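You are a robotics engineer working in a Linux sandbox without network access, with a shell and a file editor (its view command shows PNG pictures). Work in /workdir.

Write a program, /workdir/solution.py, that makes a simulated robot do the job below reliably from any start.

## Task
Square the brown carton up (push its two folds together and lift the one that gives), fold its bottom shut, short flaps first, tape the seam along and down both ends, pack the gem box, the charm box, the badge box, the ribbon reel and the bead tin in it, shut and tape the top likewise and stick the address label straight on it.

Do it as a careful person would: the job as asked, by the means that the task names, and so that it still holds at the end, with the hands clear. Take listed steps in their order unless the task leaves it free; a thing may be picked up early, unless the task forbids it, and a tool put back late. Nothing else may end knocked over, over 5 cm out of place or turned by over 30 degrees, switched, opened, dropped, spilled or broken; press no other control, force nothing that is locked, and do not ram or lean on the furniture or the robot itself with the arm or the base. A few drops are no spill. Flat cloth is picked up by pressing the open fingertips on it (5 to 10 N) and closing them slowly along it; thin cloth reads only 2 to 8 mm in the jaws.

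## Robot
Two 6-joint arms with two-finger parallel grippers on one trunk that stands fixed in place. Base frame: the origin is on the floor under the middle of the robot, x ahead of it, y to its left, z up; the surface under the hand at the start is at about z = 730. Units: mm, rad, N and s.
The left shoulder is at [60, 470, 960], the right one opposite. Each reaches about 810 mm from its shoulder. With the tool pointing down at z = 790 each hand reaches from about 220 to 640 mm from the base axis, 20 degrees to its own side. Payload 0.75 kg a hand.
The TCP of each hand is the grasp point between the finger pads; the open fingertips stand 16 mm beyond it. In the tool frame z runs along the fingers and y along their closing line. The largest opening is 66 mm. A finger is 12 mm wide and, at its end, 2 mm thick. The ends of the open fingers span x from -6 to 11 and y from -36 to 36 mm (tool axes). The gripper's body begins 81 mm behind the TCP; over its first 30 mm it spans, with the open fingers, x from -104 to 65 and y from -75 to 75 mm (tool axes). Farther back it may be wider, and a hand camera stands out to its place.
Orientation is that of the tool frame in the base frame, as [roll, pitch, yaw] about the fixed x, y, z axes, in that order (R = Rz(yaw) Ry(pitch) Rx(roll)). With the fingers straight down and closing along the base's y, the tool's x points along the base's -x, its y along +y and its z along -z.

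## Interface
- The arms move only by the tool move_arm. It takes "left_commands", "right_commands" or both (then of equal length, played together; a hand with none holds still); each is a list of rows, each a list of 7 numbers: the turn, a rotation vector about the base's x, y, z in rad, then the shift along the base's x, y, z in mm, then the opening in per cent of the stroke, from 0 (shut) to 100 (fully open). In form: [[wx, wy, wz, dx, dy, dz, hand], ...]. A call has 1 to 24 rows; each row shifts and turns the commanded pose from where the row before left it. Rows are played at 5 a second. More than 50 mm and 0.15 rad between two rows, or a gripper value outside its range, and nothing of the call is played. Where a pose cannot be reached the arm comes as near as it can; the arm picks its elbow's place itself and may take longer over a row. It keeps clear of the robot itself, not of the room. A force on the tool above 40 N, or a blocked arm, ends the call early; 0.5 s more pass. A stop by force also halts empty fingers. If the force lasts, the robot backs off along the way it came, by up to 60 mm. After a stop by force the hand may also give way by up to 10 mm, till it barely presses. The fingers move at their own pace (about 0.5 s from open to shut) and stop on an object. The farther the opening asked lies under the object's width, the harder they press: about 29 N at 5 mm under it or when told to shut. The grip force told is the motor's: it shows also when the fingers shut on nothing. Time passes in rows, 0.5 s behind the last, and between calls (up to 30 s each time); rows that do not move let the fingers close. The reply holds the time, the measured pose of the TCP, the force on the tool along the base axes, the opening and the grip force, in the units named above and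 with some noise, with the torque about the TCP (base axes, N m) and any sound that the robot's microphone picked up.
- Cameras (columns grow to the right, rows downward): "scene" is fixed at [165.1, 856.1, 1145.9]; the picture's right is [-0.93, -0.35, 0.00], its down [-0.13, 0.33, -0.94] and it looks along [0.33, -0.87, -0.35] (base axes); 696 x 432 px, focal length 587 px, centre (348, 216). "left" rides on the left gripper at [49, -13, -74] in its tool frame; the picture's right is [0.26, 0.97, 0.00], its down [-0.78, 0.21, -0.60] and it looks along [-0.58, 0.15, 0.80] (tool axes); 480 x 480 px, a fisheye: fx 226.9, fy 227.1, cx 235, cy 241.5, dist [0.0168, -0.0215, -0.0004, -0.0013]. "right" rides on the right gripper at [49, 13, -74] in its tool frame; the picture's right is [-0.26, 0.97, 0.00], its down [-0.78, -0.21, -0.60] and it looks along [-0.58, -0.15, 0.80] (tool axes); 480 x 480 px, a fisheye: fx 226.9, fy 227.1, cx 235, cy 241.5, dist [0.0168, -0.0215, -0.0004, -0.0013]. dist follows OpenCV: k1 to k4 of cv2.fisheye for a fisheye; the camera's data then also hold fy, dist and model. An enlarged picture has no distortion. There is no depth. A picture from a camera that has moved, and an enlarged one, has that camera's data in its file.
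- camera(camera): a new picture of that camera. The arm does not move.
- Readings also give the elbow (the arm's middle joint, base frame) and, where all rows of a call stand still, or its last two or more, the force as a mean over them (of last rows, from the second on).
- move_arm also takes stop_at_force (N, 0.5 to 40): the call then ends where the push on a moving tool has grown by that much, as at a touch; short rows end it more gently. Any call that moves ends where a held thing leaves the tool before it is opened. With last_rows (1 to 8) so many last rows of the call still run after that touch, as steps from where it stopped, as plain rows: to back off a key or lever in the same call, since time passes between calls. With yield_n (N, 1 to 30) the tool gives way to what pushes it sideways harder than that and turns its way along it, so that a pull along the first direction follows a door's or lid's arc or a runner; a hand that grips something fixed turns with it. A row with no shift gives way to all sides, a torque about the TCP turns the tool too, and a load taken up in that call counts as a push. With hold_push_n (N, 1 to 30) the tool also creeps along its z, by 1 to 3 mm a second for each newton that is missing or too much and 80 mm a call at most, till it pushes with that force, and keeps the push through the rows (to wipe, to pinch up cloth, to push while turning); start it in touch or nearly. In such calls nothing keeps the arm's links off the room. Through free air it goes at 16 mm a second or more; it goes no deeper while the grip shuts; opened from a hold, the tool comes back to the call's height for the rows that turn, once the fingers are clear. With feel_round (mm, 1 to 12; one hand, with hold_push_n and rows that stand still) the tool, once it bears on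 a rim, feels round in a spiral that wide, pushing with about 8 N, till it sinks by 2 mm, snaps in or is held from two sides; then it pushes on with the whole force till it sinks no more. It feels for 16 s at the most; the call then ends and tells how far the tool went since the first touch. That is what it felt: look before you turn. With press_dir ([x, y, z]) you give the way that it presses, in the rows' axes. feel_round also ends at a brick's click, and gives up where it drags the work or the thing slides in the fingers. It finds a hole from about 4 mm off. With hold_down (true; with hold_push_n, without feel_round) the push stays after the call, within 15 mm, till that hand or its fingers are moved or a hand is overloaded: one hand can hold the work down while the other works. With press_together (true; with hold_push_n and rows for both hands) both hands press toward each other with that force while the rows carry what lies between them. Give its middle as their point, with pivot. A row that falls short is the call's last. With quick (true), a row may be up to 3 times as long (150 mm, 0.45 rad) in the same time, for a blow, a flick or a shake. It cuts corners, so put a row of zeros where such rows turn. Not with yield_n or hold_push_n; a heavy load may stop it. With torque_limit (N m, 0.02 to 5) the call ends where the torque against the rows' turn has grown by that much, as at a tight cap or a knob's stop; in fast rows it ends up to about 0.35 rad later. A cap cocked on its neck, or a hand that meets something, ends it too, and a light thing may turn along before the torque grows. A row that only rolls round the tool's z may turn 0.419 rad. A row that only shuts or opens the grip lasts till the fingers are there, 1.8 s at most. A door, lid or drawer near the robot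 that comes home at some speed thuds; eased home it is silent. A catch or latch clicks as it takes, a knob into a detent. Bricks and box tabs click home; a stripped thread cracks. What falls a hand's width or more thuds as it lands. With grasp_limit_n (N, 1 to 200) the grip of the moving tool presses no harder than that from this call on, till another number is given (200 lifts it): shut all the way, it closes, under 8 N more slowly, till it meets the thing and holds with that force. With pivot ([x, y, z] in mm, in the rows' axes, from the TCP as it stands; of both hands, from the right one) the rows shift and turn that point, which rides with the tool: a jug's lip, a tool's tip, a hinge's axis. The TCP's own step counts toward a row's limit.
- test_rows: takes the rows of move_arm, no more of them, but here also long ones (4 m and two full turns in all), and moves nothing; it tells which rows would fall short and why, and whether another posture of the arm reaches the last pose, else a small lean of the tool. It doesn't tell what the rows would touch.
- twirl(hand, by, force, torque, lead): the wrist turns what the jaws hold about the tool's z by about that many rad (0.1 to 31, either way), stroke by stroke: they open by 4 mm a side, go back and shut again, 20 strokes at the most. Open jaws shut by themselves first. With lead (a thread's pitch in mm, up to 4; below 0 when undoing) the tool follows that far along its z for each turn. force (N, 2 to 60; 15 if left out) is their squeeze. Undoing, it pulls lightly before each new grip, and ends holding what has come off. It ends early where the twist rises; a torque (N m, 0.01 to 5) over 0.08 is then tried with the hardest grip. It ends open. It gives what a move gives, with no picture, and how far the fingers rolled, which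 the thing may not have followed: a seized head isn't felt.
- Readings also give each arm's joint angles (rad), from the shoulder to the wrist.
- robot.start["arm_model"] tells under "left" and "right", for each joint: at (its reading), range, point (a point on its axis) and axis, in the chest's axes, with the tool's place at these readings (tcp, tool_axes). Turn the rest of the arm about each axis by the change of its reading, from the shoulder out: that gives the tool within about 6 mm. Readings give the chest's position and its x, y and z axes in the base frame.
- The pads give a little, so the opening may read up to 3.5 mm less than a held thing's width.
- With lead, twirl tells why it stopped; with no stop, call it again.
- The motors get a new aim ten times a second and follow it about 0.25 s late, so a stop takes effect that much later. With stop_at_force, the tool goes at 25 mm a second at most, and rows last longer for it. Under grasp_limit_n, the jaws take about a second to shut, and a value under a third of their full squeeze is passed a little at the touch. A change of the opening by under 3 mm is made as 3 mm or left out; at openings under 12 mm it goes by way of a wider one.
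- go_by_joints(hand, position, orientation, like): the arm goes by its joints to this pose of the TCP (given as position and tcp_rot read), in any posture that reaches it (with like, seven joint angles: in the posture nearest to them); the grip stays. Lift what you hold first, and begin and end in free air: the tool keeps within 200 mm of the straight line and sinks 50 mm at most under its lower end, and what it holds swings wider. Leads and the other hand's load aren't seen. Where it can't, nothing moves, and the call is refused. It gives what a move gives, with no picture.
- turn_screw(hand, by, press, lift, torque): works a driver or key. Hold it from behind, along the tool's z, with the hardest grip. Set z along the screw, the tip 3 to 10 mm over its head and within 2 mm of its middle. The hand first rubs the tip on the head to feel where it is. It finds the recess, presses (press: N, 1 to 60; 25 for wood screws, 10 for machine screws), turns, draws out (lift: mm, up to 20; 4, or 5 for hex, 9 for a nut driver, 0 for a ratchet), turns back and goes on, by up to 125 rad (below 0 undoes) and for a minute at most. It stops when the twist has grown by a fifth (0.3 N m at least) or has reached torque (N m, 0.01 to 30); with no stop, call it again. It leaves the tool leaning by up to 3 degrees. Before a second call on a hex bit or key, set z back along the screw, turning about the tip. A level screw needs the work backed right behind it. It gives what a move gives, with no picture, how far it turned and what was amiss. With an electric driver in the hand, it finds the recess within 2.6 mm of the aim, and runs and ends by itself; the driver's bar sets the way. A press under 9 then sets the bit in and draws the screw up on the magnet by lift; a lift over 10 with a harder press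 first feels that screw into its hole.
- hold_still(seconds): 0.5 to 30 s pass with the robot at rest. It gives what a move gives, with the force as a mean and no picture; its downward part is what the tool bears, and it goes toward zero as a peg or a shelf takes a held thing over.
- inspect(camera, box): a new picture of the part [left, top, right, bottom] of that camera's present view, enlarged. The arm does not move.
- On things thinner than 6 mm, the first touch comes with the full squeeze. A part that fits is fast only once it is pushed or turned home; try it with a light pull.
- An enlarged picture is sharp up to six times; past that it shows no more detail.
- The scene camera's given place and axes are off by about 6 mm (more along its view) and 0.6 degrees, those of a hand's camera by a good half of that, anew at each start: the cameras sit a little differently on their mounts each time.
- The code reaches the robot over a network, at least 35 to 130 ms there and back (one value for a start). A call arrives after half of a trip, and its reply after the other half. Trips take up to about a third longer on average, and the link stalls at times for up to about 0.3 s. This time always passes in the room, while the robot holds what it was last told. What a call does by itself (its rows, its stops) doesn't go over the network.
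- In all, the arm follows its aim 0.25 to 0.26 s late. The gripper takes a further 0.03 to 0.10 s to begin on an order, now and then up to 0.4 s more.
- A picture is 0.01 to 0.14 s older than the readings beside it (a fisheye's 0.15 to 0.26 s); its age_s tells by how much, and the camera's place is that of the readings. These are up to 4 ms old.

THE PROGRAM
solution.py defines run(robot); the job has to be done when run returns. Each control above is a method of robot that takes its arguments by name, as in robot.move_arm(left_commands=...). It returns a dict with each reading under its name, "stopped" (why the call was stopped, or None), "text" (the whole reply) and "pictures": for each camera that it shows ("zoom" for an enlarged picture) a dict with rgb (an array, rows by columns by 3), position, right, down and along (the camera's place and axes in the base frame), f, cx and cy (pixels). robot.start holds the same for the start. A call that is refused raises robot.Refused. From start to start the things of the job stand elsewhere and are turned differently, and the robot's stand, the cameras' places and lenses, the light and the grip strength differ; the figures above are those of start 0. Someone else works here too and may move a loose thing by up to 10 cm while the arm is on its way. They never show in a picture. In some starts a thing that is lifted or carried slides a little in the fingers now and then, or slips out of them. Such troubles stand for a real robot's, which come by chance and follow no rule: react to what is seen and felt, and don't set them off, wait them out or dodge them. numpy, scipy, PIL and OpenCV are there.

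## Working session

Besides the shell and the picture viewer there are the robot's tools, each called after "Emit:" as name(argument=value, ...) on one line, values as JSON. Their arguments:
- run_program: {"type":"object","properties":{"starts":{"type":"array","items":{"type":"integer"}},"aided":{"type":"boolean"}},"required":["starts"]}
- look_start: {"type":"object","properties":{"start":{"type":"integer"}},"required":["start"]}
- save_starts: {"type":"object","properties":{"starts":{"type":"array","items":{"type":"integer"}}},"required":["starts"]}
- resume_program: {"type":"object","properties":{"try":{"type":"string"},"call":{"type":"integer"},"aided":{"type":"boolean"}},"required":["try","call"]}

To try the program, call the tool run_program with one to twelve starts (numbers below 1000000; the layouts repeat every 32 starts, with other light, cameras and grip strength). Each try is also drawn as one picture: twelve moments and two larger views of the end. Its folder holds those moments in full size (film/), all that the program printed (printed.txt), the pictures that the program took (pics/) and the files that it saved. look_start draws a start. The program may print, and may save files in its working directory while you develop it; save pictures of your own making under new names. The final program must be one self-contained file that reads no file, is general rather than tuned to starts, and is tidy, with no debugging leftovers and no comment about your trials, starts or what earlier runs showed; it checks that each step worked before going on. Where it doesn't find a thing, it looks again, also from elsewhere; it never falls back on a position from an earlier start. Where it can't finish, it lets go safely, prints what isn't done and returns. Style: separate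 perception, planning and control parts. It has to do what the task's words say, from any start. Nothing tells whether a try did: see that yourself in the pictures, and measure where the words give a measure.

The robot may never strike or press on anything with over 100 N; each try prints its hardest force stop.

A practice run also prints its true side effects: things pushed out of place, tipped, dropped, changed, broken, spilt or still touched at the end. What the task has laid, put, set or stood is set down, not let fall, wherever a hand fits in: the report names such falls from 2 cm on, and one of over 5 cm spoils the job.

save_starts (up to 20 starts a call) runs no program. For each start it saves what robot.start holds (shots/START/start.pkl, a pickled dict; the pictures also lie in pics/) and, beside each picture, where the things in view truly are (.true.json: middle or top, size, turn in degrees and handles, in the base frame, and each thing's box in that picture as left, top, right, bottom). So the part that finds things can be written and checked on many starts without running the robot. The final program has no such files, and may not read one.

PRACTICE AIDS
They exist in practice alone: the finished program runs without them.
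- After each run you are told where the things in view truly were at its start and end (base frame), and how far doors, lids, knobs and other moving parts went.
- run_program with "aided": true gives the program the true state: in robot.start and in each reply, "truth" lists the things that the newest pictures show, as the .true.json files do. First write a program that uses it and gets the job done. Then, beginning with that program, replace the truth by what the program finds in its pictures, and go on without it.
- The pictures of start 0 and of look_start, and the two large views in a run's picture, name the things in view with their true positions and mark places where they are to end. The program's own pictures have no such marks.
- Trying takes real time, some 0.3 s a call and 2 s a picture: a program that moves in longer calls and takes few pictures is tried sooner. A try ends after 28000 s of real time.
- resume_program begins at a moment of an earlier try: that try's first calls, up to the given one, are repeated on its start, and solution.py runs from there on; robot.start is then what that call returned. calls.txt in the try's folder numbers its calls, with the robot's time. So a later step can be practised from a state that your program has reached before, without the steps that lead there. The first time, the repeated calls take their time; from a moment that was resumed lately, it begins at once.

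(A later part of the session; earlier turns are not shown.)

```bash
cd /workdir; cat src/g_route.py src/b_shapes.py
```

```text
# ---------------------------------------------------------------- planning: ways through the room
class Stuck(Exception):
    """A step cannot be carried out."""


class Slipped(Stuck):
    """Something has left the fingers."""


REST = vec(0.1, -0.45, 2.05, 0.0, 1.2, 0.0)


def clearance(points, solids):
    return min((s.distance(points).min() for s in solids), default=999.0)


def arm_points(side, q, load):
    T, joints, _ = chain(side, q)
    under_forearm = np.linspace(joints[3], joints[2], 5) - 30 * UP
    return np.vstack([apply(T, load), under_forearm])


def hand_solids(T):
    return [block((-28, 26), (-62, 62), (-73, 16), T), block((-116, 63), (-76, 76), (-137, -70), T),
            block((-45, 45), (-45, 45), (-250, -137), T)]


def forearm(side, q):
    elbow, wrist = chain(side, q)[1][2:4]
    return block((-30, 30), (-30, 30), (0, FORE), pose(frame(wrist - elbow, np.cross(UP, wrist - elbow)), elbow))


def raised(side, q, by):
    T = chain(side, q)[0]
    back = unit((shoulder(side) - T[:3, 3]) * (1, 1, 0))
    higher = joints_for(side, shift(by * (UP + 0.5 * back)) @ T, q)
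    if higher is None or room(higher) < 0.03 or np.abs(higher - q).max() > 0.9:
        return q - vec(0, by / 450, 0, 0, 0, 0)
    return higher


def route(side, q0, q1, solids, load):
    """Postures by which an arm gets from q0 to q1 with its hand, and what it holds, clear of some solids."""
    free = lambda q: clearance(arm_points(side, q, load), solids)
    ends = free(q0), free(q1)
    wanted = np.clip(min(ends) - 3, 0, 20)
    ups = [(raised(side, q0, h), raised(side, q1, h)) for h in (70.0, 160.0)]
    ways = [[]] + [way for a, b in ups for way in ([a], [b], [a, b])]
    a, b = ups[1]
    for bend in (REST[4], 0.3):
        home = [np.r_[REST[:3], q[3], bend * np.sign(q[4]), q[5]] for q in (q0, q1)]
        ways += [[a, *home, b], [a, (a + home[0]) / 2, (b + home[1]) / 2, b]]
    tried = []
    for way in ways:
        stops = [q0, *way, q1]
        room_left = np.array([free(q) for a, b in zip(stops, stops[1:]) for q in np.linspace(a, b, 2 + int(np.abs(b - a).max() / 0.1))])
        if room_left.min() >= wanted:
            return stops[1:]
        tried.append(((np.maximum(wanted - room_left, 0) ** 2).sum(), room_left.min(), stops[1:]))
    _, least, stops = min(tried, key=lambda t: t[0])
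    if least < min(0.0, *ends) - 7:
        raise Stuck('no clear way for the %s hand' % side)
    return stops


def choose(options, margins, enough):
    """The first option whose margins are all enough, or else the one that lacks least; also its least margin."""
    best, chosen = np.inf, None
    for option in options:
        lack, least = 0.0, np.inf
        for m in margins(option):
            lack, least = lack + max(enough - m, 0) ** 3, min(least, m)
            if lack >= best:
                break
        else:
            best, chosen = lack, (option, least)
            if not lack:
                break
    return chosen


def swept(poses, points=hand_points()):
    return np.vstack([apply(T, points) for T in poses])


def margin(side, poses, solids=(), points=hand_points()):
    """How well a hand can follow a path, in mm: its clearance, with 150 mm for each rad that its joints have left."""
    joints = 150 * best_posture(side, poses)[1]
    return joints if joints < -50 else min(joints, clearance(swept(poses, points), solids))


def by_cost(*choices):
    """All combinations from some lists of (value, cost), the cheapest first."""
    combined = sorted(itertools.product(*choices), key=lambda c: sum(cost for _, cost in c))
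    return [tuple(value for value, _ in c) for c in combined]


def around(middle, reach, step, cost=1.0):
    """Values round a middle, each with a cost that grows with its distance from there."""
    return [(middle + d, cost * (d / reach) ** 2) for d in np.arange(-reach, reach + 1e-6, step)]


def aimed(side, eye, target, roll, dip=0.0):
    """The tool pose whose camera stands at `eye` and has `target` in the free part of its picture."""
    z = unit(np.asarray(target, float) - eye)
    out = unit((np.asarray(eye) - shoulder(side)) * (1, 1, 0))
    return tip_at(frame(z, np.cross(UP, out)) @ rz(roll) @ ry(dip), eye, (49, -13 * SIDE[side], -74))


def outlook(side, target, distance, rise, turn, solids, load):
    """A tool pose to look at a target from: about `rise` degrees above it, `turn` degrees round from the shoulder."""
    home = heading(shoulder(side) - target)

    def pose_for(turn, rise, distance, roll):
        eye = target + distance * rz(home + turn) @ vec(cs(rise), 0, sn(rise))
        return aimed(side, eye, target, roll, 12)

    options = by_cost(around(turn, 60, 20, 2), around(rise, 24, 12), around(distance, 50, 50), around(0, 60, 30))
    return pose_for(*choose(options, lambda o: [margin(side, [pose_for(*o)], solids, load)], 25)[0])


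# ---------------------------------------------------------------- shapes
class Solid:
    """A convex prism: an outline in the x-y plane of the pose T, between two heights."""

    def __init__(self, T, outline, low, high):
        self.T, self.outline, self.low, self.high = T, np.asarray(outline, float), low, high

    def moved(self, T):
        return Solid(T @ self.T, self.outline, self.low, self.high)

    def planes(self):
        side = np.roll(self.outline, -1, 0) - self.outline
        n = np.column_stack([side[:, 1], -side[:, 0], np.zeros(len(side))])
        n /= np.linalg.norm(n, axis=1, keepdims=True)
        return np.vstack([n, UP, -UP]), np.r_[(n[:, :2] * self.outline).sum(1), self.high, -self.low]

    def edges(self, step):
        """Points along the edges, and the edges' directions, in the solid's own axes."""
        low, high = (np.column_stack([self.outline, np.full(len(self.outline), z)]) for z in (self.low, self.high))
        a, b = np.vstack([low, high, low]), np.vstack([np.roll(low, -1, 0), np.roll(high, -1, 0), high])
        length = np.linalg.norm(b - a, axis=1)
        count = np.where(length < 4.0, 0, np.ceil(length / step)).astype(int)
        k = np.repeat(np.arange(len(a)), count)
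        t = (np.arange(len(k)) - (np.cumsum(count) - count)[k] + 0.5) / count[k]
        return a[k] + t[:, None] * (b - a)[k], (b - a)[k] / length[k, None]

    def points(self, step=20.0):
        """The corners, and points along the edges."""
        corners = [(x, y, z) for x, y in self.outline for z in (self.low, self.high)]
        return apply(self.T, np.vstack([corners, self.edges(step)[0]]))

    def distance(self, pts):
        """How far points lie outside (a little too small off the corners); below 0 inside."""
        n, d = self.planes()
        return (apply(inv(self.T), pts) @ n.T - d).max(-1)

    def entry(self, eye, rays):
        """How far along each ray the solid is met; infinite where it is missed."""
        n, d = self.planes()
        speed = rays @ self.T[:3, :3] @ n.T
        t = (d - n @ apply(inv(self.T), eye)) / np.where(np.abs(speed) < 1e-9, 1e-9, speed)
        near, far = np.where(speed < -1e-9, t, 0).max(-1), np.where(speed >= -1e-9, t, np.inf).min(-1)
        return np.where(near < far, near, np.inf)


def block(x, y, z, T=np.eye(4)):
    (x0, x1), (y0, y1) = sorted(x), sorted(y)
    return Solid(T, [(x0, y0), (x1, y0), (x1, y1), (x0, y1)], min(z), max(z))


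def drum(radius, z, T=np.eye(4)):
    a = np.linspace(0, 2 * math.pi, 25)[:-1]
    return Solid(T, 1.006 * radius * np.column_stack([np.cos(a), np.sin(a)]), min(z), max(z))


def points_of(solids, step=20.0):
    return np.vstack([s.points(step) for s in solids])


def bounds(solids, T):
    pts = apply(inv(T), points_of(solids))
    return block(*zip(pts.min(0), pts.max(0)), T)


def on_table(x, y, yaw, z=TABLE):
    return pose(rz(yaw), (x, y, z))


def yaw_of(T):
    return heading(T[:3, 0])


STROKE = 66.0
TIP = vec(1.5, 0, 16)
HAND_BODY = points_of([block((-21, 17), (-76, 76), (-97, -73)), block((-116, -65), (-26, 26), (-137, -95)),
                       block((17, 63), (-28, 28), (-92, -70)), block((-40, 35), (-36, 36), (-215, -97))], 13)
ROBOT_BODY = block((-300, 192), (-700, 700), (0, 845))


def finger_points(opening):
    """Points on each of the two fingers, in the tool's axes."""
    cuts = ((16, (-4, 7), (0, 2)), (0, (-10, 10), (1, 9)), (-16, (-16, 14), (3, 16)), (-32, (-22, 20), (4, 23)),
            (-48, (-28, 26), (5, 26)), (-62, (-25, 22), (5, 30)))
    return [np.array([(x, s * (opening / 2 + y), z) for z, xs, ys in cuts for x in xs for y in ys]) for s in (1, -1)]


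def hand_points(opening=STROKE):
    return np.vstack([*finger_points(opening), HAND_BODY])


BOARD = 3.5
LONG, SHORT = 110.0, 75.0
LONG_HINGE, SHORT_HINGE, LONG_FLAP, SHORT_FLAP = 46.0, 42.0, 75.0, 71.0
OPEN, SHUT = (0.0, 0.0, 0.0, 0.0), (90.0, 90.0, 90.0, 90.0)
TOP, ON_FLAPS, ON_BOTTOM, FLOOR = LONG_HINGE + BOARD, LONG_HINGE + LONG_FLAP, 47.0, -39.5


def carton_solids(K, wall, upper=OPEN, lower=OPEN):
    """Walls and flaps. K is the middle, with x along the seam and z out of an opening; `wall` is the angle between
    the walls. The flaps' bends come in the order: end at +x, end at -x, side at +y, side at -y."""
    slant = vec(cs(wall), sn(wall), 0)
    sides = ((vec(LONG, 0, 0), wall - 180), (vec(-LONG, 0, 0), wall), (SHORT * slant, 0), (-SHORT * slant, 180))
    sizes = 2 * ((SHORT, SHORT_HINGE, SHORT_FLAP),) + 2 * ((LONG, LONG_HINGE, LONG_FLAP),)
    solids, face = [], (-BOARD / 2, BOARD / 2)
    for (middle, yaw), (half, hinge, length), *bends in zip(sides, sizes, upper, lower):
        P = K @ pose(rz(yaw), middle) @ shift(0, BOARD / 2, 0)
        solids.append(block((-half - 1, half + 1), face, (-hinge, hinge), P))
        for end, bend in zip((1, -1), bends):
            solids.append(block((2.5 - half, half - 2.5), face, (0, end * length), P @ pose(rx(end * bend), (0, 0, end * hinge))))
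    return solids


def lying(C, wall):
    """The middle of the carton that lies with its front wall at C (x toward its top end)."""
    return C @ pose(np.column_stack([(0, -1, 0), UP, (-1, 0, 0)]), (0, -SHORT * cs(wall), BOARD + SHORT * sn(wall)))


class Thing:
    """Something that is known by its outline. Its first four figures x are its place, its yaw and the table's height;
    `parts` gives its solids by colour for any such figures. `doubts` are other figures that it may have by now."""
    x, doubts, sure, in_hand, hint = None, (), False, False, (450, 0)
    turns = np.arange(-45, 46, 7.5)
    hub, size, span, share = vec(0, 0, 0), 100, 40, 0.45

    @property
    def T(self):
        return on_table(*self.x[:4])

    @property
    def centre(self):
        return self.centre_at(self.x)

    def centre_at(self, x):
        """The middle of its colour."""
        return apply(on_table(*x[:4]), self.hub)

    def variants(self):
        return [np.zeros(4) if self.x is None else self.x, *self.doubts]

    def spread(self, x):
        """How far each figure may be off."""
        return (10, 10, 10, 3)

    def put(self, T):
        self.x = np.r_[T[:2, 3], yaw_of(T), T[2, 3], self.x[4:]]

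    def expect(self, x, *doubts):
        """Take it to have new figures, unless the next look shows the old ones or some others."""
        self.x, self.doubts, self.sure = x, [self.x, *doubts], False


class Item(Thing):
    """A thing to pack: a box (x along its length) or a drum with a coloured disc on top."""
    share, taken = 0.55, False

    def __init__(self, name, colour, width, height, length=None, disc=None):
        self.name, self.colour, self.width, self.height = name, colour, width, height
        self.length, self.disc = length or width, disc
        self.hub, self.size, self.span = vec(0, 0, height), width, 10 + self.length / 2
        self.turns = [0.0] if disc else np.arange(0, 180, 15.0)

    def body(self, T):
        if self.disc:
            return drum(self.width / 2, (0, self.height), T)
        return block((-self.length / 2, self.length / 2), (-self.width / 2, self.width / 2), (0, self.height), T)

    def parts_at(self, T):
        return {self.colour: [drum(self.disc, (self.height - 0.2, self.height), T) if self.disc else self.body(T)]}

    def parts(self, x):
        return self.parts_at(on_table(*x))

    def own_solids(self):
        return [self.body(np.eye(4))]

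    def solids(self):
        return [self.body(self.T)]


class Gun(Thing):
    """The tape gun. Its axes lie in its middle, with x toward its head and z along the axis of its roll."""
    name, colour, hub, share = 'tape gun', 'orange', vec(35.5, 9.5, 53), 0.6
    home = None
    MIDDLE, ROLL, ROLLER = shift(0, 0, 29), shift(35.5, 9.5, 0), vec(141.5, -50.5, 0)
    BODY = [drum(56, (-29, 29), ROLL), block((-154, 0), (-29, -6), (-15, 15)), block((70, 154), (-63, -5), (-29, 29))]

    def parts_at(self, G):
        return {'red': [drum(37.5, (23.8, 24), G @ self.ROLL), block((-153, -23), (-27, -8), (-12, 12), G)]}

    def parts(self, x):
        return self.parts_at(on_table(*x) @ self.MIDDLE)

    def own_solids(self):
        return self.BODY

    def solids(self):
        return [s.moved(self.T @ self.MIDDLE) for s in self.BODY]


class Label(Thing):
    """The address label on its feeder, with x along its length. It is held at the place HELD of that axis."""
    name, colour, hub, size, share = 'address label', 'white', vec(0, 0, 75), 90, 0.65
    HALF, HELD = vec(57, 38), -40.0
    half, laid = 1, False

    def parts_at(self, L):
        return {'white': [block(*np.outer(self.HALF, (-1, 1)), (-0.2, 0), L)]}

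    def parts(self, x):
        return self.parts_at(on_table(*x) @ shift(self.hub))

    def drooping(self, L, droop):
        """Its free part, bent down by so many degrees in all."""
        piece, T, solids = (self.HALF[0] - self.HELD) / 3, L @ shift(self.HELD, 0, 0), []
        for share in (0.5, 0.35, 0.15):
            T = T @ pose(ry(share * droop))
            solids.append(block((0, piece), self.HALF[1] * vec(-1, 1), (-0.2, 0), T))
            T = T @ shift(piece, 0, 0)
        return solids

    def own_solids(self):
        return self.drooping(np.eye(4), 20)

    def solids(self):
        return [block((-33, 86), (-60, 60), (0, 75), self.T)]


class Carton(Thing):
    """Its further figures are the angle between its walls, the bends of the four flaps that are to be shut next, and
    the height of its middle when it stands. While it lies that height is 0, and its place is that of its front wall."""
    name, colour, size, span = 'carton', 'brown', 240, 68
    pinch = 18.0

    @property
    def wall(self):
        return self.x[4]

    @property
    def bends(self):
        return self.x[5:9]

    @property
    def rise(self):
        return round(self.x[9])

    @property
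    def K(self):
        return self.middle(self.x)

    def middle(self, x):
        C = on_table(*x[:4])
        return C @ shift(0, 0, round(x[9])) if round(x[9]) else lying(C, x[4])

    def centre_at(self, x):
        return self.middle(x)[:3, 3]

    def variants(self):
        return [vec(0, 0, 0, 0, 2, *OPEN, 0) if self.x is None else self.x, *self.doubts]

    def spread(self, x):
        return (20, 20, 10, 1, *(0.3 if x[4] < 5 else 6,) * 5, 0.01)

    def standing(self, K, rise, bends):
        """Its figures with its middle at K."""
        return vec(*K[:2, 3], yaw_of(K), K[2, 3] - rise, 90, *bends, rise)

    def bent(self, short, far, near):
        """Its figures with the upper flaps at other bends."""
        return np.r_[self.x[:5], short, short, near, far, self.x[9]]

    def parts(self, x):
        K, rise = self.middle(x), round(x[9])
        shade = [block((-106, 106), (-71, 71), (-rise, 1 - rise), K)] if rise else []
        return {'brown': carton_solids(K, x[4], x[5:9], SHUT if rise == ON_BOTTOM else OPEN) + shade}

    def solids(self):
        return [bounds(self.parts(self.x)['brown'], self.K)]


class World:
    """What is known of the table and the things on it."""

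    def __init__(self):
        self.carton, self.gun, self.label = Carton(), Gun(), Label()
        self.items = [Item('gem box', 'purple', 50, 28, length=100), Item('charm box', 'pink', 50, 30, length=60),
                      Item('ribbon reel', 'red', 52, 28, disc=21), Item('bead tin', 'yellow', 54, 26, disc=22.5),
                      Item('badge box', 'teal', 45, 25, length=75)]
        self.loose = [self.carton, self.gun, *self.items, self.label]
        self.packed = []
        self.table, self.edge = TABLE + 80, 200.0
        self.board = block((0, 400), (-500, 500), (-100, 500), pose(ry(27), (600, 0, TABLE)))

    @property
    def top(self):
        return block((self.edge, 1200), (-900, 900), (0, self.table))

    @property
    def aisle(self):
        """Where the floor shows in front of the table."""
        return block((-900, self.edge + 10), (-2000, 2000), (self.table - 1, self.table))

    def solids(self, *without):
        """All that stands on or by the table, but for some things."""
        things = [t for t in self.loose if t.x is not None and not t.in_hand and t not in without]
        return [ROBOT_BODY, self.board] + [s for t in things for s in t.solids()]
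```

```bash
cd /workdir; cat dev/u2.py; cat dev/harness.py; cat dev/p1.py; cat dev/lay.py | head -60
```

```text
import time,json,glob,pickle,os,sys
for _f in sorted(glob.glob('/workdir/src/[a-y]_*.py')): exec(compile(open(_f).read(),_f,'exec'))
exec('\n'.join(open('/workdir/dev/util.py').read().split('\n')[2:]).replace('def ortho','def ortho0').replace('def grid','def tile'))
np.set_printoptions(precision=2,suppress=True,linewidth=200)
def loadviews(run,name='survey'):
    ds,extra=pickle.load(open(f'/workdir/runs/{run}/{name}.pkl','rb')); out=[]
    for d in ds:
        v=View.__new__(View); v.__dict__.update(d); v.tints={}; out.append(v)
    return out,extra
def calibrated(run):
    f=f'/tmp/cal2_{run}.pkl'; V,T=loadviews(run)
    if not os.path.exists(f): pickle.dump(calibrate(V),open(f,'wb'))
    c,marks,n=pickle.load(open(f,'rb')); T['marks']=marks
    for v in V: v.on_tool=c[v.side][1]; v.tool=chain(v.side,v.q+c[v.side][0])[0]; v.T=v.tool@v.on_tool
    for s in SIDE:
        W=[v for v in V if v.side==s]; w=table_white(W)
        for v in W: v.white=w
    return V,T,c
def overlay(v,parts,crop=None,s=3,step=4,base=None):
    im=cv2.resize(v.rgb if base is None else np.dstack([(np.clip(v.tint(base),0,1)*255).astype(np.uint8)]*3),None,fx=s,fy=s,interpolation=cv2.INTER_CUBIC); A=[]
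    for col,so in parts.items():
        k,own,n=outline(v,so,step)
        if not len(k): continue
        px=(v.project(placed(so,k,own))+0.5)*s-0.5; A.append(px)
        for p in px: cv2.circle(im,tuple(np.round(p).astype(int).tolist()),1,(0,255,0),-1)
    if crop and A:
        A=np.vstack(A); c=((A.min(0)+A.max(0))/2).astype(int); c=np.clip(c,crop//2,480*s-crop//2); im=im[c[1]-crop//2:c[1]+crop//2,c[0]-crop//2:c[0]+crop//2]
    return im
class _Unp(pickle.Unpickler):
    def persistent_load(self,n): return None if n=='log' else globals()[n]
    def find_class(self,m,n): return globals()[n] if n in globals() and not m.startswith(('numpy','scipy','builtins')) else super().find_class(m,n)
def state(run,step): return _Unp(open(f'/workdir/runs/{run}/state_{step}.pkl','rb')).load()[2]
def anystate(run):
    f=sorted(glob.glob(f'/workdir/runs/{run}/state_*.pkl')) or sorted(glob.glob('/workdir/runs/*_%s/state_*.pkl'%run.split('_')[1]))[-1:]
    return _Unp(open(f[0],'rb')).load()[2]
class views:
    def __init__(self,run):
        self.c=anystate(run); self.f=picfiles(run); self.L={}; last={}
        for n,name,kw,r in readlog(run):
            last={**last,**r}
            if name=='camera' and kw['camera'] in SIDE and n in self.f: self.L[n]=(kw,last)
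    def __iter__(self): return iter(self.L)
    def __getitem__(self,n):
        kw,r=self.L[n]; side=kw['camera']; self.c.reply=r; arm=self.c.arm[side]; p=dict(r['pictures'][side]); p['rgb']=np.array(Image.open(self.f[n]).convert('RGB'))
        v=View(p); v.side,v.q,v.opening=side,arm.q,arm.width; arm.place(v); v.screens=[self.c.world.aisle]+hand_solids(self.c.arm[other(side)].at); v.truth={t['name']:t for t in r.get('truth',[])}; return v


# ================================================================ DEVELOPMENT ONLY
import pickle as _pk, sys as _sys, glob as _glob, traceback as _tb, os as _os, time as _time
np.set_printoptions(precision=1, suppress=True, linewidth=200, legacy='1.25')
_NAMES = {'carton': 'brown carton', 'tape gun': 'red tape gun'}
_print = print
_lf = open('log.txt', 'w')
def _fmt(a): return [round(float(x), 2) if isinstance(x, float) else x for x in a]
def log(*a): _print('[%d]' % _G['log'].n, *_fmt(a), file=_lf, flush=True)
def print(*a, **k): _print(*_fmt(a), **k); log(*a)
note = print
def _trace(e): return '[%d] ' % _G['log'].n + ' '.join('%s:%d' % (f.name, f.lineno) for f in _tb.extract_tb(e.__traceback__)[1:] if f.name not in ('_play', 'g'))
_STEPNAMES = 'survey square stand tape turn pack tape2 label'.split()
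class _Log:
    def __init__(self, robot):
        self._r = robot; self.Refused = robot.Refused; self.start = robot.start; self.n = 0; self.truth = {}; self.fresh = {}; self.last = robot.start
        self._f = open('log.pkl', 'wb'); self._put('start', {}, robot.start)
    def _put(self, name, kw, r):
        d = {k: v for k, v in r.items() if k != 'pictures'}
        d['pictures'] = {c: {k: v for k, v in p.items() if k != 'rgb'} for c, p in r.get('pictures', {}).items()}
        _pk.dump((self.n, name, kw, d), self._f); self._f.flush()
        if r.get('pictures'):
            self.fresh = {t['name']: t for t in r.get('truth', [])}; self.truth.update(self.fresh)
    def __getattr__(self, name):
        f = getattr(self._r, name)
        def g(**kw):
            r = f(**kw); self.n += 1; self._put(name, kw, r)
            if r['stopped'] or 'out of reach' in r['text']: print('   [%d] STOP' % self.n, (r['stopped'] or [l for l in r['text'].split('\n') if 'reach' in l][0]).split('; the commanded')[0][:130], _where())
            for l in r['text'].split('\n'):
                if l.startswith('heard'): (log if set(l[7:].replace(',', ' ').split()) <= {'rip', 'snap'} else print)('   [%d]' % self.n, l, _where()[-30:])
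            return r
        return g
def _where(): return '<' + ' '.join('%s:%d' % (f.name, f.lineno) for f in _tb.extract_stack() if f.name in _JOBFUNS and f.name != 'persist')[-70:] + '>'
_JOBFUNS = {n for n, f in list(globals().items()) if callable(f) and hasattr(f, '__code__') and f.__code__.co_varnames[:1] == ('crew',)} | {'go', 'touch', 'settle'}
_G = {}
def _flaps(T): return ' '.join('%s=%.0f' % (''.join(w[0] for w in n.split()[2:]).upper(), t['now']) for n, t in sorted(T.items()) if 'now' in t and n.startswith('brown'))
_sighted = sighted
def sighted(thing, views, world, anywhere=True):
    ok = _sighted(thing, views, world, anywhere); log = _G['log']; T = log.truth
    if len(views) > 20 and ok: return ok
    if not ok: globals()['log']('NOT SEEN', thing.name); return ok
    t = T.get(_NAMES.get(thing.name, thing.name)); m = thing.match; extra = ''
    if t and thing.name == 'carton':
        c = thing.parts(thing.x)['brown']; extra = 'err %s %.1f | %s' % (min((s.T[:3, 3] - t['centre'] for s in c[::3]), key=np.linalg.norm), wrap(thing.x[2] - t['yaw'], 90), _flaps(T))
    elif t: extra = 'err %s %.1f' % (thing.x[:2] - t['centre'][:2], wrap(thing.x[2] - t['yaw'], 90))
    globals()['log'](thing.name, np.round(thing.x).astype(int), '%.2f' % m.share, extra)
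    return ok
def _zoom(p, half=150):
    v = View(_G['log'].start['pictures']['scene'] if 'scene' in _G['log'].start.get('pictures', {}) else _G['log'].camera(camera='scene')['pictures']['scene']); c = v.project(p); r = half * v.f[0] / np.linalg.norm(v.eye - p)
    return _G['log'].inspect(camera='scene', box=[int(max(0, c[0] - r)), int(max(0, c[1] - r)), int(min(696, c[0] + r)), int(min(432, c[1] + r))])
def _tr(tag=''):
    log = _G['log']; log.camera(camera='scene'); c = log.fresh.get('brown carton', {}); globals()['log'](tag, c.get('centre'), c.get('yaw'), c.get('tilt'), _flaps(log.fresh))
_TG = False
def _tg(K, held, path):
    if not _TG or (path[-1][0] < 100 and path[-1][0] != -124): return
    log = _G['log']; arm = _G['crew'].arm['right']; log.camera(camera='scene'); T = log.fresh; g = T.get('red tape gun'); c = T.get('brown carton')
    if g and c:
        G = arm.at @ held
        globals()['log']('      TG gun', (np.array(g['centre']) - G[:3, 3]) @ K[:3, :3], {k: v for k, v in g.items() if k in ('yaw', 'tilt')}, 'lean %.0f' % (90 - np.degrees(np.arcsin(-G[2, 0]))), 'carton', apply(inv(K), c['centre']), c['yaw'], c.get('tilt'))
class _Pick(_pk.Pickler):
    def persistent_id(self, o):
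        if isinstance(o, _Log): return 'log'
        if isinstance(o, type) and o.__name__ in globals() and globals()[o.__name__] is o and o.__module__ == Crew.__module__: return o.__name__
class _Unpick(_pk.Unpickler):
    def persistent_load(self, n): return _G['log'] if n == 'log' else globals()[n]
def _key(r): return '%.0f_%.0f_%.0f' % (r['left_position'][0] // 1, r['right_position'][1] // 1, r['t'] // 1)
def run(robot):
    log = _G['log'] = _Log(robot); first = 0
    if robot.start['t'] > 5:
        best = None
        for f in _glob.glob('/workdir/runs/*/state_*.key'):
            t, *p = map(float, open(f).read().split()); d = abs(t - robot.start['t']) / 20 + np.abs(np.r_[robot.start['left_position'], robot.start['right_position']] - p).max()
            if best is None or (round(d, 1), -_os.path.getmtime(f)) < best[0]: best = ((round(d, 1), -_os.path.getmtime(f)), f)
        first, log.n, crew = _Unpick(open(best[1][:-4] + '.pkl', 'rb')).load(); crew.reply = robot.start; name = best[1].split('state_')[1][:-4]; first = _STEPNAMES.index({'packspot': 'turn', 'topspot': 'pack'}.get(name, name)) + 1
        c = crew.world.carton
        if len(c.x) == 9: c.x = np.r_[c.x, c.__dict__.pop('rise', 0) or 0]; crew.world.gun.home = None
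        print('resumed', best[1][14:], best[0][0])
    else: crew = Crew(log)
    _G['crew'] = crew; open('src.py', 'w').write(open('solution.py').read()) if _os.path.exists('solution.py') else None
    try:
        for k, (_, *step) in list(enumerate(STEPS))[first:]:
            name = _STEPNAMES[k]; t0 = _time.process_time(); persist(crew, *step); crew.wait(0.5); r = crew.reply; crew.reply = {a: b for a, b in r.items() if a != 'pictures'}
            _Pick(open('state_%s.pkl' % name, 'wb')).dump((k + 1, log.n, crew)); open('state_%s.key' % name, 'w').write(' '.join(map(str, [r['t'], *r['left_position'], *r['right_position']])))
            print('== %s %d (cpu %.0f)' % (name, log.n, _time.process_time() - t0), np.round(crew.world.carton.x[[0, 1, 2, 4]]).astype(int))
            if name == 'survey':
                w = crew.world; print('   table %.1f E %.0f' % (w.table, w.edge), 'gun', w.gun.x[:2], 'label', w.label.x[:3], 'shares', vec(*[t.match.share for t in w.loose]) * 10)
            if name == _STOP: break
    except (Stuck, robot.Refused) as e:
        print('FAILED', repr(e))
    except Exception as e:
        print('CRASH', repr(e), _trace(e))
    finally:
        import resource; globals()['log']('rss', resource.getrusage(resource.RUSAGE_SELF).ru_maxrss // 1024)
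def _in(item, view):
    w = _G['crew'].world; K = w.carton.K; T = _G['log'].fresh; ok = _sighted(item, [view], w, False)
    bad = [(n[:5], t.get('tilt')) for n, t in T.items() if any(n == i.name for i in w.packed + [item]) and t.get('tilt', 0) > 12]
    (note if bad or not ok else log)('   in', item.name[:5], ok, apply(inv(K), item.T[:3, 3]) - BERTHS[item.name] - (0, 0, FLOOR), bad)
exec(open("lay.py").read())
d=lambda T:'(%.0f,%.0f,%.0f)'%(*T[:2,3],yaw_of(T))
lo=lambda g:(lambda a:'%d@%d'%(a.min(),a.argmin()))(I(g))
for i in map(int,sys.argv[1:]):
    w=layout(i)
    if not w: print(i,'incomplete'); continue
    t0=time.time(); c=w.carton; o=[i,'E%d g%d'%(w.edge,w.gun.x[1])]
    C=squaring_spot(w)
    if C is not None: c.put(C)
    o+=['sq',d(c.T),'%.0f'%margin('left',[ledge_pose(c.T,0),*ledge_way_out(c.T)],w.solids(c),hand_points(0))]
    c.x[4]=87
    K,m=choose(shutting_spots(w,ON_FLAPS),lambda K:shutting_margins(w,K,ON_FLAPS),20); o+=['shut',d(K),lo(shutting_margins(w,K,ON_FLAPS))]
    o+=['c%.0f'%carrying(w,K,15)[1]]; c.x=c.standing(shift(-3,-10,0)@K@pose(rz(-6)),ON_FLAPS,SHUT)
    o+=['s%.0f'%sliding(w,K)[1]]
    e,m=turning_over(w); K=e.middles[-1]@pose(rx(180)); o+=['flip',lo(e.margins(w))]
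    c.x=c.standing(K,ON_BOTTOM,OPEN); c.x[3]=730; packed=[]
    for it in w.items:
        def stand(mg,enough=8,alt=None,sides=tuple(SIDE)):
            if min(mg(c.K))>=enough: return
            K,m=choose(packing_spots(w),mg,20)
            if m<enough and alt: o.append('ALT'); return stand(alt)
            if min(mg(c.K))<min(m-8,enough): o.extend(['>'+d(K),lo(mg(K)),'c%.0f'%carrying(w,K,15,sides)[1]]); c.x=c.standing(K,ON_BOTTOM,OPEN)
        stand(lambda K:packing_margins(w,K,it),8,lambda K:packing_margins(w,K,it,False))
        way,held,m=picking(it,w.solids(it)); it.in_hand=True; stand(lambda K:packing_margins(w,K),2,None,['right']); wy=lowering(c,it,held,packed); o+=['%.0f/%.0f'%(m,margin("left",wy,[ROBOT_BODY]))]; it.put(berth(c.K,it)); packed+=it.solids(); w.loose.remove(it)
    K,m=choose(shutting_spots(w,ON_BOTTOM),lambda K:shutting_margins(w,K,ON_BOTTOM),20); (s,h),m=carrying(w,K,2); c.x=c.standing(shift(-3,-10,0)@K@pose(rz(-3)),ON_BOTTOM,SHUT)
    print(*o,'top',d(K),lo(shutting_margins(w,K,ON_BOTTOM)),'c%.0f s%.0f'%(m,sliding(w,K)[1]),'lab %.0f'%labelling(w)[1],'%.0fs'%(time.time()-t0),flush=True)
exec(open('/workdir/dev/u2.py').read())
KNOWN=json.load(open('/workdir/dev/known.json')) if os.path.exists('/workdir/dev/known.json') else {}
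def layout(i):
    T=truth(i); T.update(KNOWN.get(str(i),{})); w=World(); w.table=730.0
    if 'brown carton' not in T or 'address label' not in T or any(t.name not in T for t in w.items): return None
    c=T['brown carton']; l=T['address label']
    if 'red tape gun' in T: g=T['red tape gun']['centre']
    else: g=(min((449,499,549),key=lambda x:abs(x-39-c['centre'][0]-25)),min(range(-381,-180,50),key=lambda y:abs(y+361-(0.7*c['centre'][1]+0.3*(l['centre'][1]+520)))))
    w.edge=g[0]-201; w.gun.x=vec(*g[:2],2,730)
    w.board=block((-3,300),(g[1]+45,g[1]+525),(-50,400),pose(ry(30),(w.edge+390,0,730)))
    w.carton.x=vec(*c['centre'][:2],c['yaw']+90,730,2,0,0,0,0,0)
    w.label.x=vec(*l['centre'][:2],l['yaw']+90,730)
    for t in w.items: t.x=vec(*T[t.name]['centre'][:2],T[t.name]['yaw'],730)
    return w
def why(side,path,solids,pts=hand_points()):
    q,l=best_posture(side,path)
    if q is None: print('  unreachable start'); return
    out=[]
    for k,T in enumerate(path):
        if k:
            qs,_=follow(side,between(path[k-1:k+1],60,0.2),q)
            if qs is None: out.append('X'); break
            q=qs[-1]
        r={'lo%d'%(q-LOW).argmin():(q-LOW).min(),'hi%d'%(HIGH-q).argmin():(HIGH-q).min(),'reach':(604-(UPPER+FORE)*math.cos((q[2]-BEND)/2))/150,'sing':abs(q[4])-0.1}
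        r={a:150*b for a,b in r.items()}
        for i,s in enumerate(solids): r['s%d'%i]=s.distance(apply(T,pts)).min()
        a=min(r,key=r.get); out.append('%s=%.0f'%(a,r[a]))
    print('  ',side,'%.0f'%(150*l),' '.join(out))
I=lambda g:np.round(list(g)).astype(int)
np.set_printoptions(legacy="1.25",precision=0)
```

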